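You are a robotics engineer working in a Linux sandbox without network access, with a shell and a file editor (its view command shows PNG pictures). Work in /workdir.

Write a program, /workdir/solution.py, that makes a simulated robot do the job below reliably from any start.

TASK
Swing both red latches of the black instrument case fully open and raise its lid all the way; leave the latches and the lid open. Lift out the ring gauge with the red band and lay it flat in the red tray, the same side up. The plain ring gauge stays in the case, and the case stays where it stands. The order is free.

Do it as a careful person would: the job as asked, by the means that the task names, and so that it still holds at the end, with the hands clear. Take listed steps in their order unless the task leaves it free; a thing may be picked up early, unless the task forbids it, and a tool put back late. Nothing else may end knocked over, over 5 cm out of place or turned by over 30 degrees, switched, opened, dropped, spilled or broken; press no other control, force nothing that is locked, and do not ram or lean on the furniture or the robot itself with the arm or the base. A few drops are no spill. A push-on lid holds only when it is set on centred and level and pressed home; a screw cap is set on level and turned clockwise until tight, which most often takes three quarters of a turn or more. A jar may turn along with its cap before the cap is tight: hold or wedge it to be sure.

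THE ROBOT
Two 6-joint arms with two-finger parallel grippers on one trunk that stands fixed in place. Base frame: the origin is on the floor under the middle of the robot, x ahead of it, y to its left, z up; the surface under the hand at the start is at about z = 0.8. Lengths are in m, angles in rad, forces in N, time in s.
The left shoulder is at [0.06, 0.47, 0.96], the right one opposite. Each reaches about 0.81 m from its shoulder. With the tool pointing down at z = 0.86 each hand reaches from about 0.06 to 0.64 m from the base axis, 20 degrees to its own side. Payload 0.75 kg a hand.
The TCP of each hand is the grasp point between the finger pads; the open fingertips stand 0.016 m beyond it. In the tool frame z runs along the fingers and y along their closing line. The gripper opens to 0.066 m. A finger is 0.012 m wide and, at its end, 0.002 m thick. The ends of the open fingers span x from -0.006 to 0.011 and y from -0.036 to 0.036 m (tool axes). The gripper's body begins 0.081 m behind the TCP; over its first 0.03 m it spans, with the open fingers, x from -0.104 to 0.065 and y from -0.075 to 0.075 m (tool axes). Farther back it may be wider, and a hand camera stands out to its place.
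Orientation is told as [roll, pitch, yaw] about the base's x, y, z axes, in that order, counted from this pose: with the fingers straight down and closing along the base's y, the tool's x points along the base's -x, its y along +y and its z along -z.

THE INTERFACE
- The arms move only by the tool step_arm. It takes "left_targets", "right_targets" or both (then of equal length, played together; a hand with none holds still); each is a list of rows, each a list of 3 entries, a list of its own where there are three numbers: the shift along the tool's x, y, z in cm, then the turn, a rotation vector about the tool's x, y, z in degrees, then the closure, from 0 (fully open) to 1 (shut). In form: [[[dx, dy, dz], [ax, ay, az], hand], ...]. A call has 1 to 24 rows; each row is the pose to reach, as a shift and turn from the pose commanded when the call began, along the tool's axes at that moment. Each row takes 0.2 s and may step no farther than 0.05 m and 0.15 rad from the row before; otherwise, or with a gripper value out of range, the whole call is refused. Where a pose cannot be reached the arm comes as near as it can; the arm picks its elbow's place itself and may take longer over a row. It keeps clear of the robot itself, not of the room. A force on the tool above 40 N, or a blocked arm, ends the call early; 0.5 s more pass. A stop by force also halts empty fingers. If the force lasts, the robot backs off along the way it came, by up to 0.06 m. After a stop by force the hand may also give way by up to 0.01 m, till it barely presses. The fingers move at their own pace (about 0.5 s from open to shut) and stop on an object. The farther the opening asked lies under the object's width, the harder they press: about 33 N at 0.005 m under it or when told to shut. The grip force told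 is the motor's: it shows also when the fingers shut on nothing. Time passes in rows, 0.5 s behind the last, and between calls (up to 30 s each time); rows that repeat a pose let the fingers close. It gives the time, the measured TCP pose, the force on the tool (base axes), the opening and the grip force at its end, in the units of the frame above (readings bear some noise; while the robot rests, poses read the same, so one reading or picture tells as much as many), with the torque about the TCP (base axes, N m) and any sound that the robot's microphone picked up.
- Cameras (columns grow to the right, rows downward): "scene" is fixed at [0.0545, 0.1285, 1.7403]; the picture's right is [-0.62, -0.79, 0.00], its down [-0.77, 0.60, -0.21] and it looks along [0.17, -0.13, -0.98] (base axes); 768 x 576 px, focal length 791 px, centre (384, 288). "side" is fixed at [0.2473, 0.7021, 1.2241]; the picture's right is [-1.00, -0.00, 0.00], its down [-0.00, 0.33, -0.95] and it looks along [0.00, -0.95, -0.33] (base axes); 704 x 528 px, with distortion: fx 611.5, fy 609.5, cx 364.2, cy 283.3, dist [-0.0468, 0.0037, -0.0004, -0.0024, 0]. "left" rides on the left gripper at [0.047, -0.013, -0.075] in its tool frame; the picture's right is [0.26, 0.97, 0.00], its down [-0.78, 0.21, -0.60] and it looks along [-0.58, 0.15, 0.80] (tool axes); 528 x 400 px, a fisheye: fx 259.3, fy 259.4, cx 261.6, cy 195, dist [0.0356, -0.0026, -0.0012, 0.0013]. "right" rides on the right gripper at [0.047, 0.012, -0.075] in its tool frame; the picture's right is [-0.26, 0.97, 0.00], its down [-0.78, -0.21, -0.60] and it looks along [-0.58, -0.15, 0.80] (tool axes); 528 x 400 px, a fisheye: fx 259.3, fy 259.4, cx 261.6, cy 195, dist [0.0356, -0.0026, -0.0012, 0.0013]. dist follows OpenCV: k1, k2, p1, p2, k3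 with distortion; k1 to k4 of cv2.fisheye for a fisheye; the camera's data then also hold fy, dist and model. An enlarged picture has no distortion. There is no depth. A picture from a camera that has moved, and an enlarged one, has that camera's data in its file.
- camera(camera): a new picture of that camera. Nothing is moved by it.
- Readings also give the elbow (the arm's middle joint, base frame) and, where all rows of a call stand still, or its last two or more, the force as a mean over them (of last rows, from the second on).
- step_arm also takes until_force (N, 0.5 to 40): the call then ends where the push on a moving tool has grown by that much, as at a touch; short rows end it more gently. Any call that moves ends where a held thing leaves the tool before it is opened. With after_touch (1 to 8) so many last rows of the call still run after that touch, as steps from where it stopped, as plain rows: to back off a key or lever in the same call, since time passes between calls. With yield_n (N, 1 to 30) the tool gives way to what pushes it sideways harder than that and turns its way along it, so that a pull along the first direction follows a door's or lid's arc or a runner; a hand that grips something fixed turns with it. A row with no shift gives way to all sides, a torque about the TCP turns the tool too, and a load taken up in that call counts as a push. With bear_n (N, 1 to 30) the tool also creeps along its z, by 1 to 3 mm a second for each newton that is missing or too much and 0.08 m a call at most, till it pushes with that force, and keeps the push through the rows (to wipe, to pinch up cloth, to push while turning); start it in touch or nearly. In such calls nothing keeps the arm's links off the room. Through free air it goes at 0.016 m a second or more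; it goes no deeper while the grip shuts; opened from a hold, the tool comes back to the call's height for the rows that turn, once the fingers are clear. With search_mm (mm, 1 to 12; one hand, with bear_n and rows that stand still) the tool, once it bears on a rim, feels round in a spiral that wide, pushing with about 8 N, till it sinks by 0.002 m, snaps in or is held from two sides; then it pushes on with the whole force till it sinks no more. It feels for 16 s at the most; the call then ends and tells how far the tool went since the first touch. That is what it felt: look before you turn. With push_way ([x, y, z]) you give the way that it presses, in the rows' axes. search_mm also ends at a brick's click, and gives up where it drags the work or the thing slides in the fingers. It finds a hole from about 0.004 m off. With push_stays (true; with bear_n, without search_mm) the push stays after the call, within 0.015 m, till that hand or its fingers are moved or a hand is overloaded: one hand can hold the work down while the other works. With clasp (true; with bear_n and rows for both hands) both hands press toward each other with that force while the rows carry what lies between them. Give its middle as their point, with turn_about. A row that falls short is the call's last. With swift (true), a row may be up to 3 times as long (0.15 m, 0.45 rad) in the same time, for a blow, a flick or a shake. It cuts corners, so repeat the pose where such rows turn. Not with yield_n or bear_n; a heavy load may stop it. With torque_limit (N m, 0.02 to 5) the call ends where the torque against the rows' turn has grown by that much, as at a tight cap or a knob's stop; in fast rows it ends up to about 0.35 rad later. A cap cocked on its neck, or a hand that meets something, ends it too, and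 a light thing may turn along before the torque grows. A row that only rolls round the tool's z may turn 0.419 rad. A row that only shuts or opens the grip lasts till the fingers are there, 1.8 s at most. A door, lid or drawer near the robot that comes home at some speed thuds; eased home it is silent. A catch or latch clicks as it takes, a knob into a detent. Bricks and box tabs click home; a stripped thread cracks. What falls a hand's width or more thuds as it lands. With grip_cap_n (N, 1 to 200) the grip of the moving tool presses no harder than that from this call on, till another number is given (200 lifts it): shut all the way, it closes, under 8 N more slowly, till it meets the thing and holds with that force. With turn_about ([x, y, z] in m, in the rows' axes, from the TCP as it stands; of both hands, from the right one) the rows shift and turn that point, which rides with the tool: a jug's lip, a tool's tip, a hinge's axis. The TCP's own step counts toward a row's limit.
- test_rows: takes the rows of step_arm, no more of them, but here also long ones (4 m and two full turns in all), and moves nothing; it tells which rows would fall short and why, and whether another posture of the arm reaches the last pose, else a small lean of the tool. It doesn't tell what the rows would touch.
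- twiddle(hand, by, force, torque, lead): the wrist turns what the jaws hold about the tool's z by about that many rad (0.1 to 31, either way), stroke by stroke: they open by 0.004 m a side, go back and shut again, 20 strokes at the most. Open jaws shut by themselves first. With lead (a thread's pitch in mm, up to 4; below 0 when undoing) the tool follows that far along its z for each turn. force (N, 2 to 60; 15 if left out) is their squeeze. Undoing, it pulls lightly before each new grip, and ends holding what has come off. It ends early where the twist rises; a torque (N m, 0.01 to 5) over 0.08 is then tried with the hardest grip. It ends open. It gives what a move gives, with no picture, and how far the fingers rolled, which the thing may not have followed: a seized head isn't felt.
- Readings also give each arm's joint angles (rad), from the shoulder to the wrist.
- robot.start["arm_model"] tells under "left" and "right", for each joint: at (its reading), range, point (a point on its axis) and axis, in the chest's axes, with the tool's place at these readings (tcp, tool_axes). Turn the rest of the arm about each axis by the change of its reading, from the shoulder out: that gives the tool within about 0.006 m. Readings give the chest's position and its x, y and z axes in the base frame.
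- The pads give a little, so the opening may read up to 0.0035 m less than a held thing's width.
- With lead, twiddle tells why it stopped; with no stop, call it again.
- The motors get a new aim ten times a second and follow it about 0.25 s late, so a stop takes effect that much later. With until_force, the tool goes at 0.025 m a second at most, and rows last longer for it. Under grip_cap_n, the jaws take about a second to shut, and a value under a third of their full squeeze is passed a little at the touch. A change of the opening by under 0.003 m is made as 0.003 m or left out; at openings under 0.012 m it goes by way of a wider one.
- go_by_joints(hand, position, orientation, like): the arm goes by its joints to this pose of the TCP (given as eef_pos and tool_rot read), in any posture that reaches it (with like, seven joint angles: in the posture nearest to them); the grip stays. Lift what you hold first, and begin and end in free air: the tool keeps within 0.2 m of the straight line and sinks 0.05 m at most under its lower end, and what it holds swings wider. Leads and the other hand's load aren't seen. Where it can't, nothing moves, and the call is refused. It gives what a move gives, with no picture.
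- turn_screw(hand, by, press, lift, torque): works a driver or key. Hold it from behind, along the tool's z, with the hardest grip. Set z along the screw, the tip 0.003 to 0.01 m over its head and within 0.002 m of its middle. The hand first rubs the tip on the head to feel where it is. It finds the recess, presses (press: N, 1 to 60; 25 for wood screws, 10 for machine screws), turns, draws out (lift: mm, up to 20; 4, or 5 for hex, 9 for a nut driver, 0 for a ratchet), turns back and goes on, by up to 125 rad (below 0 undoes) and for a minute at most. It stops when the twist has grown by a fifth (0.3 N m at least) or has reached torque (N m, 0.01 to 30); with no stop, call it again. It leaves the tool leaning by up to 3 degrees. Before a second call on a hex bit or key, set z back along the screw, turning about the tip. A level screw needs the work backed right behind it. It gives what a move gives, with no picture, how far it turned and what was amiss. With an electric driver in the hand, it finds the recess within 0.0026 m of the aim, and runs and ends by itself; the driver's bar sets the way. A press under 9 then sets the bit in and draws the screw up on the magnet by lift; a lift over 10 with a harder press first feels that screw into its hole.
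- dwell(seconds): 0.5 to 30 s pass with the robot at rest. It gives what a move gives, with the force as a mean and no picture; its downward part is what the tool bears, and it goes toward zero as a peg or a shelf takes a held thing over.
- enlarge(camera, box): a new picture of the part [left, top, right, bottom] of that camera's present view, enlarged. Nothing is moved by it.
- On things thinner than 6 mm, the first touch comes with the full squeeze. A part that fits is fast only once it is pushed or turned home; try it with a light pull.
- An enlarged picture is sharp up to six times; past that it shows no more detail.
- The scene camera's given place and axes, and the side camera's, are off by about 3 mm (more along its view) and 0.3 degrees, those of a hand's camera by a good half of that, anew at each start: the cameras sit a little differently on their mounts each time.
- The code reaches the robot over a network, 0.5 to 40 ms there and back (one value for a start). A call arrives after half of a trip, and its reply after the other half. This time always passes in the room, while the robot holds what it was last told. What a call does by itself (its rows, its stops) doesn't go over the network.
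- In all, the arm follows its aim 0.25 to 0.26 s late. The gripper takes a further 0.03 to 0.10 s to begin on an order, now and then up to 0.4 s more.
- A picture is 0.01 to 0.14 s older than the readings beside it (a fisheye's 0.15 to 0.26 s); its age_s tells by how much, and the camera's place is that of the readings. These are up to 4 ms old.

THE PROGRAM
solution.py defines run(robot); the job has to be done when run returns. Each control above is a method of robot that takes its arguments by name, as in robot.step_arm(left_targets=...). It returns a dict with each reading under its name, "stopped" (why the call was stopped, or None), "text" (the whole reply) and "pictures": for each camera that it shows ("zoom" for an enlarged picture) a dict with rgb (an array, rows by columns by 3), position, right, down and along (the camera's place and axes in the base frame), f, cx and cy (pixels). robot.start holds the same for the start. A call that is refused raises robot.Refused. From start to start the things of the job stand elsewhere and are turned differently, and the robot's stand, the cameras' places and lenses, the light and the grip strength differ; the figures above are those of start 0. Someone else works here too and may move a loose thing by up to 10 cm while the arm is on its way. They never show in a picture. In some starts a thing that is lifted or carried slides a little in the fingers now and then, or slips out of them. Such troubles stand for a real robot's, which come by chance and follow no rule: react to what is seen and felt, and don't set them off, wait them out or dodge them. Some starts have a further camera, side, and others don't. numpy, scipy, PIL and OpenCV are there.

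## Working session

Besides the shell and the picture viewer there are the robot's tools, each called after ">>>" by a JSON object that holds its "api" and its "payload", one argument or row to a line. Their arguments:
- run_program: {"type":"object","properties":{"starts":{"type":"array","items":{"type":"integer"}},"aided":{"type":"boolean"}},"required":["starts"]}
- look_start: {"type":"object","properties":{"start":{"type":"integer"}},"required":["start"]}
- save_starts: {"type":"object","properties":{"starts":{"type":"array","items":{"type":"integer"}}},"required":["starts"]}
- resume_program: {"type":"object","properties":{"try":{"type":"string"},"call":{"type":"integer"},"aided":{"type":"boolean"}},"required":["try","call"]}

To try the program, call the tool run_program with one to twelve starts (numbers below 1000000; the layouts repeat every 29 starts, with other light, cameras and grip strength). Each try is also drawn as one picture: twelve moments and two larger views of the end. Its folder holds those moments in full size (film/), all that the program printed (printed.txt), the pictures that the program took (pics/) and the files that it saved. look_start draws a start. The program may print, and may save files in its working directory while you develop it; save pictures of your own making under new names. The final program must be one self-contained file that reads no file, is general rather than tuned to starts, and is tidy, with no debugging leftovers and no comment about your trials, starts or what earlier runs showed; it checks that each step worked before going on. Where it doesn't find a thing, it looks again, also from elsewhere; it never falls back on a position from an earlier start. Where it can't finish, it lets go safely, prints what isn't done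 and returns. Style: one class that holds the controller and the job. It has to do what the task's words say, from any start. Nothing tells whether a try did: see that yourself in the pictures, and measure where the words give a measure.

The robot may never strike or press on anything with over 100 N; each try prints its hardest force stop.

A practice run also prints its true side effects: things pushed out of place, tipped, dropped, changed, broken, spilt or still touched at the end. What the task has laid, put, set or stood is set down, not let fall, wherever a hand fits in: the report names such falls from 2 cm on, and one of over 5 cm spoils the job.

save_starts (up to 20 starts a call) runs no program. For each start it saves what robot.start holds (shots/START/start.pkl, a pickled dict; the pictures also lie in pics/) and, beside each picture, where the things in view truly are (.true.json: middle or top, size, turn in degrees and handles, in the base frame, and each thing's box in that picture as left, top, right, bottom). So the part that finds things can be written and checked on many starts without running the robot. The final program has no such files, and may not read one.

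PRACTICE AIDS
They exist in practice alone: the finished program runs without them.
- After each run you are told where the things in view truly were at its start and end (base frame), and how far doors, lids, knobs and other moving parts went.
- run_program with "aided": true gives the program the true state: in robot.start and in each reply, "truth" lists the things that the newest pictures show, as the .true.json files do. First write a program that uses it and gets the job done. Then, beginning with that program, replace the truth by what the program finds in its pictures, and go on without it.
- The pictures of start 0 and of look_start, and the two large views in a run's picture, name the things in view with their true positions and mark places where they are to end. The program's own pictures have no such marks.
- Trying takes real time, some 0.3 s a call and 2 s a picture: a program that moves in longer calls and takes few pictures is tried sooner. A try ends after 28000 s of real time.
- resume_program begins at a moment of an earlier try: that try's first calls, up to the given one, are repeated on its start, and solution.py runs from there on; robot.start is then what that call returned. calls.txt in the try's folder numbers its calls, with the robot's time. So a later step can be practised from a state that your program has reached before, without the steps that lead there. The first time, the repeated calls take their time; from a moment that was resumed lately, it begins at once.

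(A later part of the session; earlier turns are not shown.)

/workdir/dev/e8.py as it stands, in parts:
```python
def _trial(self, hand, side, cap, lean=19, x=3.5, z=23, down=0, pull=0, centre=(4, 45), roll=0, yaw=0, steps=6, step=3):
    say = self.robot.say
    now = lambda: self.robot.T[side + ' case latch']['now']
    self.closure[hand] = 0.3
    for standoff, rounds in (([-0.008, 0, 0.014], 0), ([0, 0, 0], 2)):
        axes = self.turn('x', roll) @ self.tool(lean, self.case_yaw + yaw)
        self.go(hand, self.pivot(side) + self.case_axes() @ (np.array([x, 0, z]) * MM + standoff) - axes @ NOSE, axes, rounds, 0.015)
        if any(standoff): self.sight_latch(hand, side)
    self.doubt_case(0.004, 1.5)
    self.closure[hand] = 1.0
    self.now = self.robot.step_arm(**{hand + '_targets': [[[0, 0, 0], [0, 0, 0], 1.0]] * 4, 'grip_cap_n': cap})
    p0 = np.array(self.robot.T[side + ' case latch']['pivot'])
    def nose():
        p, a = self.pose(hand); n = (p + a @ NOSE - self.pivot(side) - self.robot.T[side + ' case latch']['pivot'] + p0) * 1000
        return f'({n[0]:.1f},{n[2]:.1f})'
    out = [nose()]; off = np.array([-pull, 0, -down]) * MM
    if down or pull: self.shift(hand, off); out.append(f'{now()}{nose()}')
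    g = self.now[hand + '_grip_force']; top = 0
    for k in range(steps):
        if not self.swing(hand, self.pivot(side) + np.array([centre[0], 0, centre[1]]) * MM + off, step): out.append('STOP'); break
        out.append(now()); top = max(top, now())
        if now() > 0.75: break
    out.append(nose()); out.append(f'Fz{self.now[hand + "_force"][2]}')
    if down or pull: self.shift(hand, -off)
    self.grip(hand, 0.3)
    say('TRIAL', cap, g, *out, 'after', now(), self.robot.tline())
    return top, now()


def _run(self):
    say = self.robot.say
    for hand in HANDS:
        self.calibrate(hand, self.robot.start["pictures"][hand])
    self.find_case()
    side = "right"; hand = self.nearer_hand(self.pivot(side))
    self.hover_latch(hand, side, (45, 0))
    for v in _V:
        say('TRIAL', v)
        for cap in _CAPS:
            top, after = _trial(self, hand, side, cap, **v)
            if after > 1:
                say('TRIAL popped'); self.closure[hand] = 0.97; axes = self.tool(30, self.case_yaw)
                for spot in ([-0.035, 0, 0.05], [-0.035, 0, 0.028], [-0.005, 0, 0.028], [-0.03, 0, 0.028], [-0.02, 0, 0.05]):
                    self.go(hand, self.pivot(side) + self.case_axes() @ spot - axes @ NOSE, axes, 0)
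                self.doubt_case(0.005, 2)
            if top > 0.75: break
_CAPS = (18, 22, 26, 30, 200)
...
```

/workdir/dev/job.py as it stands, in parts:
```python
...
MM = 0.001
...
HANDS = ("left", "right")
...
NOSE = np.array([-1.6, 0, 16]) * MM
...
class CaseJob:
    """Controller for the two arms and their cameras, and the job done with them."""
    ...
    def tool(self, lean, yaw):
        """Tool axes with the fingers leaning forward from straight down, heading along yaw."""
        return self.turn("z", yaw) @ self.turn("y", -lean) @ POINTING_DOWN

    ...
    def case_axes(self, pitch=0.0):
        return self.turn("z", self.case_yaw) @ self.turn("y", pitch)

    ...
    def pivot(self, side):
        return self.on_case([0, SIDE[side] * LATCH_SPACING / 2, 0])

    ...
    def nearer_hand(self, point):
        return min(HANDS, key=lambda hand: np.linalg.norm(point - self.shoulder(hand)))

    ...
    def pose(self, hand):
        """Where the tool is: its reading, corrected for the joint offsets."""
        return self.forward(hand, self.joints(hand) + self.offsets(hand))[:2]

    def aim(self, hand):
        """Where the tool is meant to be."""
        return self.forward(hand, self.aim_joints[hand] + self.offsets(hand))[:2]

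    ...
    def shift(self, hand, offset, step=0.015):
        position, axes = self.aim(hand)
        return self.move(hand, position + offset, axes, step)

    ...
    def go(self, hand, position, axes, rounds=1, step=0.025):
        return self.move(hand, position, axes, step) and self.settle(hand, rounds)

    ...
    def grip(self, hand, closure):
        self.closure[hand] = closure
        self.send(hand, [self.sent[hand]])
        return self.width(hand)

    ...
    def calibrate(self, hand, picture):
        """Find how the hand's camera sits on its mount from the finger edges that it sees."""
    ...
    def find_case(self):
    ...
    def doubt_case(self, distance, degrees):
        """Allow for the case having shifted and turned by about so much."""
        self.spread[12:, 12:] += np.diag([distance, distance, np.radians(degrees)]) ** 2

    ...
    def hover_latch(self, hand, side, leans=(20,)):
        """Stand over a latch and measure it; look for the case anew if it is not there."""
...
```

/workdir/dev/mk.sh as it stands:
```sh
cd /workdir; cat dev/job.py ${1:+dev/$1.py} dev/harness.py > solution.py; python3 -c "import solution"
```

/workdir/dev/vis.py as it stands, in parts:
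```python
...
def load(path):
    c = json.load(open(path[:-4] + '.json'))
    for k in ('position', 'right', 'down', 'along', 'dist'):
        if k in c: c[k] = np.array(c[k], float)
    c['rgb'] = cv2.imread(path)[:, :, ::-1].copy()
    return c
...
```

```bash
cd /workdir && grep -E "sight_latch" runs/015_start0/dev.txt | tail -2 | cut -c1-120; cat > /tmp/a.py <<'E'
import pickle,numpy as np,sys,json,os
L=pickle.load(open('runs/015_start0/log.pkl','rb'))
for e in L:
    if e['name']=='step_arm' and (346<=e['n']<=367 or 200<=e['n']<=206):
        r=e['r']; print(e['n'],r['left_width'],r['left_grip_force'],r['left_moment'],np.degrees(r['left_tool_rot']).round(1),r['left_eef_pos'],e['T']['right case latch']['now'])
E
python3 /tmp/a.py; ls runs/015_start0/film; python3 -c "import mujoco" 
```

```text
342 sight_latch left right -> True ([302.2,42.1,818.8],[0.2,0.2,0.1,-2.8,0.0,-0.5],0.000) | L0(22,17,0) R0(4,18,0) lid-0
356 sight_latch left right -> True ([302.0,43.0,819.0],[0.2,0.2,0.1,-2.8,0.0,-0.5],0.000) | L0(23,18,0) R0(3,20,0) lid-0
200 0.0277 33.2 [0.72, 0.28, 0.21] [ -1.9 -17.6  -1.3] [0.2849, 0.0358, 0.8611] -0.0
201 0.0277 33.0 [0.07, -0.29, -0.11] [ -2.2 -15.3  -1.5] [0.2858, 0.0353, 0.8614] -0.0
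202 0.0277 33.4 [0.4, -0.76, 0.19] [ -2.2 -12.3  -1.5] [0.2862, 0.0348, 0.8616] 0.2
203 0.0277 32.6 [0.5, -0.76, 0.28] [-2.2 -8.9 -1.3] [0.2863, 0.0341, 0.8621] 0.3
204 0.0277 33.2 [0.17, -0.69, 0.17] [-2.2 -6.  -1.2] [0.2865, 0.0337, 0.8627] 0.7
205 0.0277 33.5 [0.15, -0.7, 0.17] [-2.2 -3.1 -1.3] [0.2863, 0.0329, 0.8628] 1.2
206 0.0277 32.2 [-0.48, -0.28, 0.05] [-1.7 -2.3 -1.9] [0.2854, 0.0346, 0.8648] 0.8
346 0.0276 19.9 [-0.38, -0.23, -0.18] [ -2.  -16.8  -3.8] [0.2938, 0.0414, 0.8508] -0.0
347 0.0276 19.7 [-0.44, -0.62, -0.19] [ -1.5 -14.1  -4.1] [0.2929, 0.0417, 0.8509] 0.2
348 0.0277 20.5 [-0.6, -0.65, -0.21] [ -1.5 -11.1  -4.1] [0.2925, 0.0411, 0.8517] 0.2
349 0.0277 19.9 [-0.07, -0.66, 0.03] [-1.5 -8.2 -4.3] [0.2917, 0.041, 0.8521] 0.2
350 0.0276 20.0 [0.37, -0.88, 0.12] [-1.7 -5.3 -4.3] [0.2911, 0.0405, 0.8529] 0.2
351 0.0276 20.2 [-0.13, -0.59, 0.02] [-1.5 -1.9 -4.5] [0.2903, 0.0402, 0.8532] 0.1
352 0.0277 20.3 [0.24, -1.1, 0.1] [-1.5  0.9 -4.6] [0.2898, 0.0399, 0.8537] 0.4
353 0.0458 0.4 [0.0, -0.11, 0.02] [-1.8  1.5 -4.6] [0.2895, 0.0395, 0.8536] 0.0
354 0.0458 0.3 [0.29, 0.14, 0.13] [ -1.9 -17.2  -4.1] [0.2876, 0.0411, 0.8654] 0.0
357 0.0458 0.0 [0.34, -0.04, 0.08] [ -1.7 -17.2  -4.1] [0.2941, 0.0427, 0.8514] 0.0
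358 0.0458 0.2 [-0.18, -0.12, -0.12] [ -1.5 -16.6  -3.9] [0.2928, 0.0433, 0.8476] 0.0
359 0.0458 0.1 [-0.34, 0.01, -0.04] [ -1.2 -16.8  -4.1] [0.2926, 0.0429, 0.8499] 0.0
360 0.0276 26.0 [-0.05, 0.01, -0.08] [ -1.2 -16.8  -4.3] [0.2928, 0.042, 0.8507] 0.0
361 0.0276 26.4 [-0.17, -0.67, -0.02] [ -1.3 -14.1  -4.4] [0.2928, 0.0424, 0.8506] 0.1
362 0.0276 26.0 [0.06, -0.82, 0.08] [ -1.4 -11.3  -4.5] [0.292, 0.0422, 0.8511] 0.2
363 0.0276 25.9 [-0.5, -0.64, -0.01] [-1.2 -8.1 -4.4] [0.2918, 0.0411, 0.8517] 0.2
364 0.0276 25.9 [0.16, -0.76, 0.06] [-1.5 -5.4 -4.4] [0.2912, 0.0409, 0.8527] 0.2
365 0.0276 26.9 [0.36, -0.97, 0.1] [-1.4 -2.3 -4.6] [0.2906, 0.0406, 0.8534] 0.3
366 0.0277 26.9 [-0.05, -0.72, 0.07] [-1.5  0.6 -4.6] [0.29, 0.0405, 0.8539] 1.3
367 0.0458 0.1 [-0.28, -0.23, 0.01] [-1.4  1.  -4.5] [0.2893, 0.0402, 0.855] 0.0
00_0s.png
01_18s.png
02_41s.png
03_63s.png
04_87s.png
05_110s.png
06_129s.png
07_162s.png
08_202s.png
09_249s.png
10_309s.png
11_370s.png
```

```bash
cd /workdir
python3 - <<'E'
s=open('/workdir/dev/e8.py').read()
s=s.replace("if now() > 0.75: break","if now() > 9: break").replace("out.append(now()); top","out.append(f'{now()}[{-10*self.now[hand + \"_moment\"][1]:.0f}]'); top")
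s=s.replace("if top > 0.75: break","if after > 1: break")
s=s[:s.index('_CAPS = ')]+'''_CAPS = (10, 14, 18, 24, 200)
_V = [dict(z=z, lean=12, x=4-(45-z)*0.117-0.5, steps=9) for z in (20, 17, 13, 9)]
CaseJob.run = _run
'''
open('/workdir/dev/e8.py','w').write(s)
E
sh dev/mk.sh e8
```

```text
(no output)
```

>>> {"api": "run_program", "payload": {
  "starts": [0],
  "aided": true
}}

```text
start 0: the program ran to its end; ended at 354 s after 338 calls; force stops 0; side effects: extenso case lid was not taken as far as it goes; picture: runs/016_start0/film.png
truly, at the start (base frame, m): left case latch middle [0.291, 0.204, 0.836], turned to 0.0 degrees (shut 0.0, open 80.0); right case latch middle [0.291, 0.02, 0.836], turned to 0.0 degrees (shut 0.0, open 80.0); instrument case lid middle [0.39, 0.112, 0.85], turned to -0.0 degrees (shut 0.0, open 100.0); scrap tray middle [0.379, -0.199, 0.812], turned -120.0 degrees; thread ring gauge middle [0.39, 0.162, 0.814], turned -88.0 degrees; instrument case middle [0.383, 0.112, 0.818], turned -90.0 degrees; projector lamp switch middle [0.485, -0.2, 0.86], turned to -0.0 degrees (shut 0.0, open 70.0); notching machine clamp lever middle [0.64, 0.285, 1.023], turned to 0.0 degrees (shut 0.0, open 70.0); plain impact blank middle [0.35, 0.405, 0.809], turned -86.0 degrees; plain impact blank middle [0.39, 0.405, 0.809], turned -87.0 degrees; plain impact blank middle [0.43, 0.405, 0.809], turned -88.0 degrees; projector focus dial middle [0.485, -0.28, 0.86], turned to -0.0 degrees (shut 0.0, open 200.0); notching ram middle [0.693, 0.23, 1.163], slid to 0.0 (shut 0.0, open 0.12); steel specimen tray middle [0.39, 0.45, 0.808], turned -90.0 degrees; notched impact bar middle [0.35, 0.495, 0.809], turned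 -89.0 degrees; notched impact bar middle [0.39, 0.495, 0.809], turned -92.0 degrees
truly, at the end (base frame, m): left case latch middle [0.297, 0.216, 0.836], turned to 0.0 degrees (shut 0.0, open 80.0); right case latch middle [0.292, 0.032, 0.836], turned to 0.0 degrees (shut 0.0, open 80.0); instrument case lid middle [0.392, 0.121, 0.85], turned to -0.0 degrees (shut 0.0, open 100.0); scrap tray middle [0.379, -0.199, 0.812], turned -120.0 degrees; instrument case middle [0.386, 0.121, 0.818], turned -92.0 degrees; thread ring gauge middle [0.393, 0.17, 0.814], turned -89.0 degrees; middle window bench drawer middle [0.441, 0.15, 0.666], slid to 0.0 (shut 0.0, open 0.38); projector lamp switch middle [0.485, -0.2, 0.86], turned to -0.0 degrees (shut 0.0, open 70.0); test order middle [0.41, -0.5, 0.8], its own corners [[0.298, -0.437, 0.801], [0.313, -0.585, 0.8], [0.522, -0.563, 0.8], [0.507, -0.415, 0.8]], 100% lying open; projector focus dial middle [0.485, -0.28, 0.86], turned to -0.0 degrees (shut 0.0, open 200.0); plain impact blank middle [0.35, 0.405, 0.809], turned -86.0 degrees; plain impact blank middle [0.39, 0.405, 0.809], turned -87.0 degrees; notching machine wheel middle [0.66, 0.104, 0.923], turned to 0.0 degrees (shut 0.0, open 720.0); plain impact blank middle [0.43, 0.405, 0.809], turned -88.0 degrees; steel specimen tray middle [0.39, 0.45, 0.808], turned -90.0 degrees
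truly, parts that move: left case latch turns from 0 (shut) to 80 (open) degrees: 0 at the start, 0 to 0 on the way, 0 at the end; right case latch turns from 0 (shut) to 80 (open) degrees: 0 at the start, 0 to 0.5 on the way, 0 at the end; instrument case lid turns from 0 (shut) to 100 (open) degrees: -0 at the start, -0 to -0 on the way, -0 at the end; projector lamp switch turns from 0 (shut) to 70 (open) degrees: -0 at the start, -0 to -0 on the way, -0 at the end; notching machine clamp lever turns from 0 (shut) to 70 (open) degrees: 0 at the start, 0 to 0 on the way, 0 at the end; projector focus dial turns from 0 (shut) to 200 (open) degrees: -0 at the start, -0 to -0 on the way, -0 at the end; notching ram slides from 0 (shut) to 120 (open) mm: 0 at the start, 0 to 0 on the way, 0 at the end; cooling bath temperature dial turns from 0 (shut) to 120 (open) degrees: -0 at the start, -0 to -0 on the way, -0 at the end
```

```bash
cd /workdir && grep -E "TRIAL|EXC|Error" runs/016_start0/dev.txt | sed 's/TRIAL //; s/ lid-0.0//'
```

```text
11 {'z': 20, 'lean': 12, 'x': 0.5749999999999997, 'steps': 9}
28 10 8.8 (0.5,18.1) 0.1[4] 0.1[4] 0.1[3] 0.1[4] 0.1[4] 0.1[4] 0.1[4] 0.0[4] 0.1[4] (-10.6,22.5) Fz-1.5 after 0.0 L0(0,0,0) R0(0,0,0)
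45 14 12.1 (-0.4,16.9) 0.1[4] 0.1[4] 0.1[4] 0.1[5] 0.1[5] 0.1[4] 0.1[5] 0.1[5] 0.1[5] (-12.5,22.1) Fz-1.5 after 0.0 L0(0,1,0) R0(0,1,0)
61 18 16.2 (0.5,19.2) 0.2[4] 0.2[5] 0.2[5] 0.2[4] 0.2[5] 0.1[5] 0.1[5] 0.1[5] 0.1[5] (-10.5,23.4) Fz-3.7 after 0.0 L0(0,1,0) R0(-1,1,0)
76 24 19.9 (0.3,17.8) 0.3[6] 0.2[6] 0.2[6] 0.2[7] 0.2[5] 0.2[6] 0.2[6] 0.1[5] 0.2[5] (-11.2,22.5) Fz-2.0 after 0.0 L0(0,1,0) R0(0,1,0)
93 200 32.7 (1.2,21.1) 0.4[7] 0.3[6] 0.3[7] 0.3[6] 0.3[7] 0.3[7] 0.3[7] 0.3[6] 0.3[7] (-8.5,24.4) Fz-0.8 after 0.0 L0(0,1,0) R0(-1,1,0)
93 {'z': 17, 'lean': 12, 'x': 0.22399999999999975, 'steps': 9}
110 10 9.8 (-0.0,15.9) 0.0[3] 0.1[5] 0.1[4] 0.1[6] 0.1[4] 0.1[4] 0.1[4] 0.1[4] 0.1[4] (-12.5,20.5) Fz-1.9 after 0.0 L0(0,2,0) R0(-1,2,0)
127 14 12.3 (-0.4,15.5) 0.1[4] 0.1[4] 0.1[4] 0.1[5] 0.1[6] 0.1[6] 0.1[5] 0.0[5] 0.3[7] (-14.1,20.1) Fz-2.5 after 0.0 L0(1,3,0) R0(0,3,0)
144 18 15.8 (-2.2,16.2) -0.0[3] 0.2[7] 0.1[6] 0.1[6] 0.2[5] 0.1[6] 0.1[6] -0.0[4] 0.3[9] (-12.7,20.0) Fz-1.4 after 0.0 L0(1,3,0) R0(-1,3,0)
161 24 20.3 (0.1,15.9) 0.2[6] 0.2[6] 0.2[6] 0.2[6] 0.2[6] 0.1[6] 0.1[6] -0.0[4] 0.3[9] (-12.8,20.1) Fz-2.1 after 0.0 L0(1,3,0) R0(0,3,0)
176 200 32.9 (0.7,17.1) 0.3[6] 0.3[7] 0.3[8] 0.3[7] 0.3[8] 0.3[8] 0.3[7] 0.3[8] 0.3[7] (-10.8,21.6) Fz0.1 after 0.0 L0(1,3,0) R0(0,3,0)
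176 {'z': 13, 'lean': 12, 'x': -0.24400000000000022, 'steps': 9}
192 10 9.4 (-1.5,11.4) 0.1[4] 0.1[5] 0.1[4] 0.1[6] 0.1[5] 0.1[4] 0.2[9] 0.1[5] 0.1[5] (-15.4,16.7) Fz1.1 after 0.0 L0(1,4,0) R0(0,4,0)
207 14 12.7 (-0.1,11.0) 0.1[7] 0.1[4] 0.1[7] 0.1[6] 0.1[6] 0.1[9] 0.3[9] 0.1[5] 0.0[3] (-15.3,16.6) Fz-0.7 after 0.0 L0(2,5,0) R0(0,5,0)
224 18 16.3 (0.5,12.6) 0.1[6] 0.1[6] 0.1[6] 0.1[6] 0.1[6] 0.1[5] 0.2[8] 0.2[6] 0.1[6] (-13.7,17.6) Fz-1.8 after 0.0 L0(2,6,0) R0(-1,6,0)
240 24 21.4 (-0.9,10.9) 0.1[7] 0.1[7] 0.1[7] 0.1[7] 0.1[7] 0.1[7] 0.5[15] 0.1[6] -0.0[4] (-16.1,16.8) Fz-0.1 after 0.0 L0(3,8,0) R0(-1,8,0)
256 200 32.6 (0.6,12.9) 0.2[8] 0.2[8] 0.2[9] 0.2[8] 0.2[9] 0.2[9] 0.2[9] 0.2[8] 0.1[7] (-13.4,17.7) Fz-0.6 after 0.0 L0(3,9,0) R0(-2,9,0)
256 {'z': 9, 'lean': 12, 'x': -0.7120000000000006, 'steps': 9}
271 10 10.1 (-0.8,8.1) 0.1[5] 0.0[4] 0.0[5] 0.1[5] 0.1[8] 0.1[8] 0.1[1] -0.0[2] 0.1[4] (-18.4,13.8) Fz1.1 after 0.0 L0(3,10,0) R0(-2,11,0)
288 14 12.6 (-1.1,8.0) 0.0[4] 0.0[5] 0.1[7] 0.1[6] 0.1[9] 0.1[6] 0.1[5] -0.0[0] 0.0[3] (-17.4,13.7) Fz0.6 after 0.0 L0(4,12,0) R0(-2,12,0)
305 18 16.1 (-0.9,8.6) 0.1[5] 0.1[8] 0.0[4] 0.1[8] 0.1[10] 0.3[11] 0.1[6] 0.0[-0] 0.1[4] (-17.2,13.8) Fz-0.5 after 0.0 L0(4,12,0) R0(-2,12,0)
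322 24 21.3 (-1.6,6.1) 0.1[8] 0.1[8] 0.1[7] -0.0[3] 0.3[14] 0.1[7] -0.0[3] 0.1[4] 0.1[6] (-18.1,11.6) Fz-0.5 after 0.0 L0(5,12,0) R0(-1,12,0)
338 200 32.7 (0.0,9.8) 0.2[9] 0.1[9] 0.1[6] 0.2[11] 0.2[10] 0.2[10] 0.2[7] 0.2[9] -0.0[4] (-15.9,13.8) Fz0.4 after 0.0 L0(5,11,0) R0(0,12,0)
```

```bash
cd /workdir
cat > dev/e9.py <<'E'


def _drag(self, hand, side, down, x=-4.0, lean=-5, steps=10, step=4):
    say = self.robot.say
    now = lambda: self.robot.T[side + ' case latch']['now']
    self.hover_latch(hand, side, (0,))
    self.closure[hand] = 0.97
    axes = self.tool(lean, self.case_yaw)
    self.go(hand, self.pivot(side) + self.case_axes() @ (np.array([x, 0, 38]) * MM) - axes @ NOSE, axes, 3, 0.015)
    p0 = np.array(self.robot.T[side + ' case latch']['pivot'])
    def rep(tag):
        p, a = self.pose(hand); d = self.robot.T[side + ' case latch']['pivot'] - p0; n = (p + a @ NOSE - self.pivot(side) - d) * 1000
        say('TRIAL', tag, now(), n.round(1), 'case', (d * 1000).round(), 'lag', ((self.aim(hand)[0] - p) * 1000).round(), self.now[hand + '_force'], self.now['stopped'])
        return n
    rep('above')
    ok = self.shift(hand, np.array([0, 0, -4 - down]) * MM, 0.008); rep('down')
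    for k in range(steps):
        if not ok: break
        ok = self.shift(hand, np.array([-step, 0, 0]) * MM); n = rep('drag')
        if now() > 5 or n[2] < 30: break
    self.doubt_case(0.005, 2)
    self.shift(hand, np.array([0, 0, 0.03 + down * MM]))
    return now()


def _run(self):
    for hand in HANDS:
        self.calibrate(hand, self.robot.start["pictures"][hand])
    self.find_case()
    side = "right"; hand = self.nearer_hand(self.pivot(side))
    self.hover_latch(hand, side, (45, 0))
    for down in (12, 17, 22, 27):
        if _drag(self, hand, side, down) > 5: break
CaseJob.run = _run
E
sh dev/mk.sh e9
```

```text
(no output)
```

>>> {"api": "run_program", "payload": {
  "starts": [0],
  "aided": true
}}

```text
start 0: the program ran to its end; ended at 68 s after 64 calls; force stops 0; side effects: extenso case lid was not taken as far as it goes; picture: runs/017_start0/film.png
truly, at the start (base frame, m): left case latch middle [0.291, 0.204, 0.836], turned to 0.0 degrees (shut 0.0, open 80.0); right case latch middle [0.291, 0.02, 0.836], turned to 0.0 degrees (shut 0.0, open 80.0); instrument case lid middle [0.39, 0.112, 0.85], turned to -0.0 degrees (shut 0.0, open 100.0); scrap tray middle [0.379, -0.199, 0.812], turned -120.0 degrees; thread ring gauge middle [0.39, 0.162, 0.814], turned -88.0 degrees; instrument case middle [0.383, 0.112, 0.818], turned -90.0 degrees; projector lamp switch middle [0.485, -0.2, 0.86], turned to -0.0 degrees (shut 0.0, open 70.0); notching machine clamp lever middle [0.64, 0.285, 1.023], turned to 0.0 degrees (shut 0.0, open 70.0); plain impact blank middle [0.35, 0.405, 0.809], turned -86.0 degrees; plain impact blank middle [0.39, 0.405, 0.809], turned -87.0 degrees; plain impact blank middle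 [0.43, 0.405, 0.809], turned -88.0 degrees; projector focus dial middle [0.485, -0.28, 0.86], turned to -0.0 degrees (shut 0.0, open 200.0); notching ram middle [0.693, 0.23, 1.163], slid to 0.0 (shut 0.0, open 0.12); steel specimen tray middle [0.39, 0.45, 0.808], turned -90.0 degrees; notched impact bar middle [0.35, 0.495, 0.809], turned -89.0 degrees; notched impact bar middle [0.39, 0.495, 0.809], turned -92.0 degrees
truly, at the end (base frame, m): left case latch middle [0.29, 0.2, 0.836], turned to 0.0 degrees (shut 0.0, open 80.0); right case latch middle [0.293, 0.016, 0.836], turned to 0.0 degrees (shut 0.0, open 80.0); instrument case lid middle [0.39, 0.109, 0.85], turned to -0.0 degrees (shut 0.0, open 100.0); scrap tray middle [0.379, -0.199, 0.812], turned -120.0 degrees; instrument case middle [0.384, 0.109, 0.818], turned -89.0 degrees; thread ring gauge middle [0.389, 0.159, 0.814], turned -87.0 degrees; projector lamp switch middle [0.485, -0.2, 0.86], turned to -0.0 degrees (shut 0.0, open 70.0); middle window bench drawer middle [0.441, 0.15, 0.666], slid to 0.0 (shut 0.0, open 0.38); test order middle [0.41, -0.5, 0.8], its own corners [[0.298, -0.437, 0.801], [0.313, -0.585, 0.8], [0.522, -0.563, 0.8], [0.507, -0.415, 0.8]], 100% lying open; projector focus dial middle [0.485, -0.28, 0.86], turned to -0.0 degrees (shut 0.0, open 200.0); notching machine wheel middle [0.66, 0.104, 0.923], turned to 0.0 degrees (shut 0.0, open 720.0); plain impact blank middle [0.35, 0.405, 0.809], turned -86.0 degrees; plain impact blank middle [0.39, 0.405, 0.809], turned -87.0 degrees; plain impact blank middle [0.43, 0.405, 0.809], turned -88.0 degrees
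truly, parts that move: left case latch turns from 0 (shut) to 80 (open) degrees: 0 at the start, 0 to 0 on the way, 0 at the end; right case latch turns from 0 (shut) to 80 (open) degrees: 0 at the start, 0 to 0.2 on the way, 0 at the end; instrument case lid turns from 0 (shut) to 100 (open) degrees: -0 at the start, -0 to -0 on the way, -0 at the end; projector lamp switch turns from 0 (shut) to 70 (open) degrees: -0 at the start, -0 to -0 on the way, -0 at the end; notching machine clamp lever turns from 0 (shut) to 70 (open) degrees: 0 at the start, 0 to 0 on the way, 0 at the end; projector focus dial turns from 0 (shut) to 200 (open) degrees: -0 at the start, -0 to -0 on the way, -0 at the end; notching ram slides from 0 (shut) to 120 (open) mm: 0 at the start, 0 to 0 on the way, 0 at the end; cooling bath temperature dial turns from 0 (shut) to 120 (open) degrees: -0 at the start, -0 to -0 on the way, -0 at the end
```

```bash
cd /workdir && grep -E "TRIAL|EXC|Error" runs/017_start0/dev.txt | sed 's/TRIAL //; s/ lid-0.0//; s/  */ /g; s/ None//'
```

```text
15 above 0.0 [-4.7 -0.5 37.8] case [0. 0. 0.] lag [1. 0. 0.] [-12.4, 20.3, -1.7]
16 down -0.0 [-4.2 -1. 34.2] case [0. 0. 0.] lag [ 0. 1. -12.] [2.8, -7.1, 24.6]
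17 drag 0.0 [-4.4 -1.1 34.4] case [0. 0. 0.] lag [ -3. 1. -12.] [10.0, -15.1, 12.8]
18 drag 0.1 [-4.5 -1.1 34.5] case [0. 0. 0.] lag [ -7. 1. -12.] [12.9, -15.1, 11.3]
19 drag 0.1 [-4.5 -1.1 34.5] case [0. 0. 0.] lag [-11. 1. -12.] [16.4, -17.6, 9.9]
20 drag 0.0 [-18.3 -3.3 31.9] case [0. 0. 0.] lag [ -2. 3. -10.] [5.2, -9.3, 4.5]
21 drag 0.0 [-22.6 -2.2 28.8] case [0. 0. 0.] lag [-1. 2. -7.] [7.0, -11.3, 2.6]
30 above 0.0 [-3.6 -0.1 37.6] case [0. 0. 0.] lag [-0. 0. 0.] [-12.5, 19.7, -0.6]
31 down -0.0 [-1.5 -1.3 34.2] case [ 0. -1. 0.] lag [ -2. 2. -17.] [2.1, -2.9, 28.3]
32 drag 0.0 [-1.7 -1.3 34.5] case [ 0. -1. 0.] lag [ -6. 2. -17.] [9.5, -10.5, 9.8]
33 drag 0.1 [-1.8 -1.2 34.5] case [ 0. -1. 0.] lag [-10. 2. -18.] [14.7, -15.9, 9.8]
34 drag 0.1 [-5. -1.1 34.7] case [ 0. -1. 0.] lag [-11. 2. -18.] [14.6, -15.6, 9.1]
35 drag 0.1 [-7.2 -1.6 34.7] case [ 0. -1. 0.] lag [-12. 2. -18.] [16.0, -17.5, 7.8]
36 drag 0.0 [-21.6 -3. 29.7] case [ 0. -1. 0.] lag [ -2. 4. -13.] [6.5, -11.1, 2.4]
42 above 0.0 [-3.9 -0.3 37.6] case [0. 0. 0.] lag [-0. 0. 0.] [-9.3, 18.1, -0.9]
43 down -0.0 [-3.1 -2.6 33.8] case [0. 0. 0.] lag [ -1. 2. -22.] [-0.8, 2.6, 31.5]
44 drag 0.0 [-3.3 -2.8 34.2] case [0. 0. 0.] lag [ -4. 2. -22.] [10.8, -12.7, 14.8]
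45 drag 0.1 [-3.3 -2.9 34.2] case [0. 0. 0.] lag [ -8. 2. -22.] [11.6, -12.2, 14.8]
46 drag 0.1 [-3.2 -2.8 34.4] case [0. 0. 0.] lag [-12. 2. -22.] [15.2, -14.3, 14.1]
47 drag 0.2 [-3.5 -2.5 34.4] case [0. 0. 0.] lag [-16. 2. -22.] [16.3, -15.2, 13.1]
48 drag 0.2 [-8.1 -2.8 34.6] case [0. 0. 0.] lag [-15. 2. -23.] [17.6, -16.7, 13.4]
49 drag 0.0 [-24.3 -3.5 29.5] case [0. 0. 0.] lag [ -3. 3. -17.] [4.1, -6.3, 4.5]
56 above 0.0 [-4. 0.5 37.8] case [0. 0. 0.] lag [-0. -1. 0.] [-0.7, 0.7, -9.3]
57 down -0.0 [-4.5 -0.8 33.7] case [ 2. -3. 0.] lag [ -1. 3. -27.] [0.5, 0.9, 34.0]
58 drag 0.0 [-4.6 -0.7 34. ] case [ 2. -3. 0.] lag [ -5. 3. -27.] [8.3, -10.9, 16.3]
59 drag 0.1 [-4.8 -0.5 34.2] case [ 2. -3. 0.] lag [ -9. 3. -27.] [11.8, -11.4, 14.7]
60 drag 0.1 [-4.9 -0.4 34.2] case [ 2. -3. 0.] lag [-12. 3. -27.] [13.5, -11.5, 14.4]
61 drag 0.2 [-5.4 -0.2 34.4] case [ 2. -3. 0.] lag [-16. 2. -27.] [16.9, -15.6, 14.6]
62 drag 0.0 [-23.8 -2.3 30.4] case [ 2. -3. 0.] lag [ -2. 5. -23.] [2.6, -4.4, 5.0]
63 drag 0.0 [-28.9 -1.1 26.3] case [ 2. -3. 0.] lag [ -1. 4. -19.] [4.8, -7.6, 4.7]
```

```bash
cd /workdir; ls; ls dev runs; wc -l dev/*.py
```

```text
dev
pics
runs
shots
solution.py
start0
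dev:
base.py
e6.py
e7.py
e8.py
e9.py
fake.py
fitfinger.py
fitjoint.py
fitmodel.py
fric.py
harness.py
job.py
mk.sh
nose.py
old
pr.sh
sheet.py
t_find.py
torq.py
vis.py
x.py

runs:
003_start0
004_start1
005_start1
006_start1
007_start1
008_start1
009_start1
010_start0
010_start11
010_start19
011_start11
012_start0
012_start11
012_start19
013_start0
014_start0
015_start0
016_start0
017_start0
   88 dev/base.py
   46 dev/e6.py
   27 dev/e7.py
   51 dev/e8.py
   34 dev/e9.py
    8 dev/fake.py
   48 dev/fitfinger.py
   31 dev/fitjoint.py
   44 dev/fitmodel.py
   38 dev/fric.py
   59 dev/harness.py
  640 dev/job.py
   14 dev/nose.py
   12 dev/sheet.py
   17 dev/t_find.py
   16 dev/torq.py
   53 dev/vis.py
   26 dev/x.py
 1252 total
```

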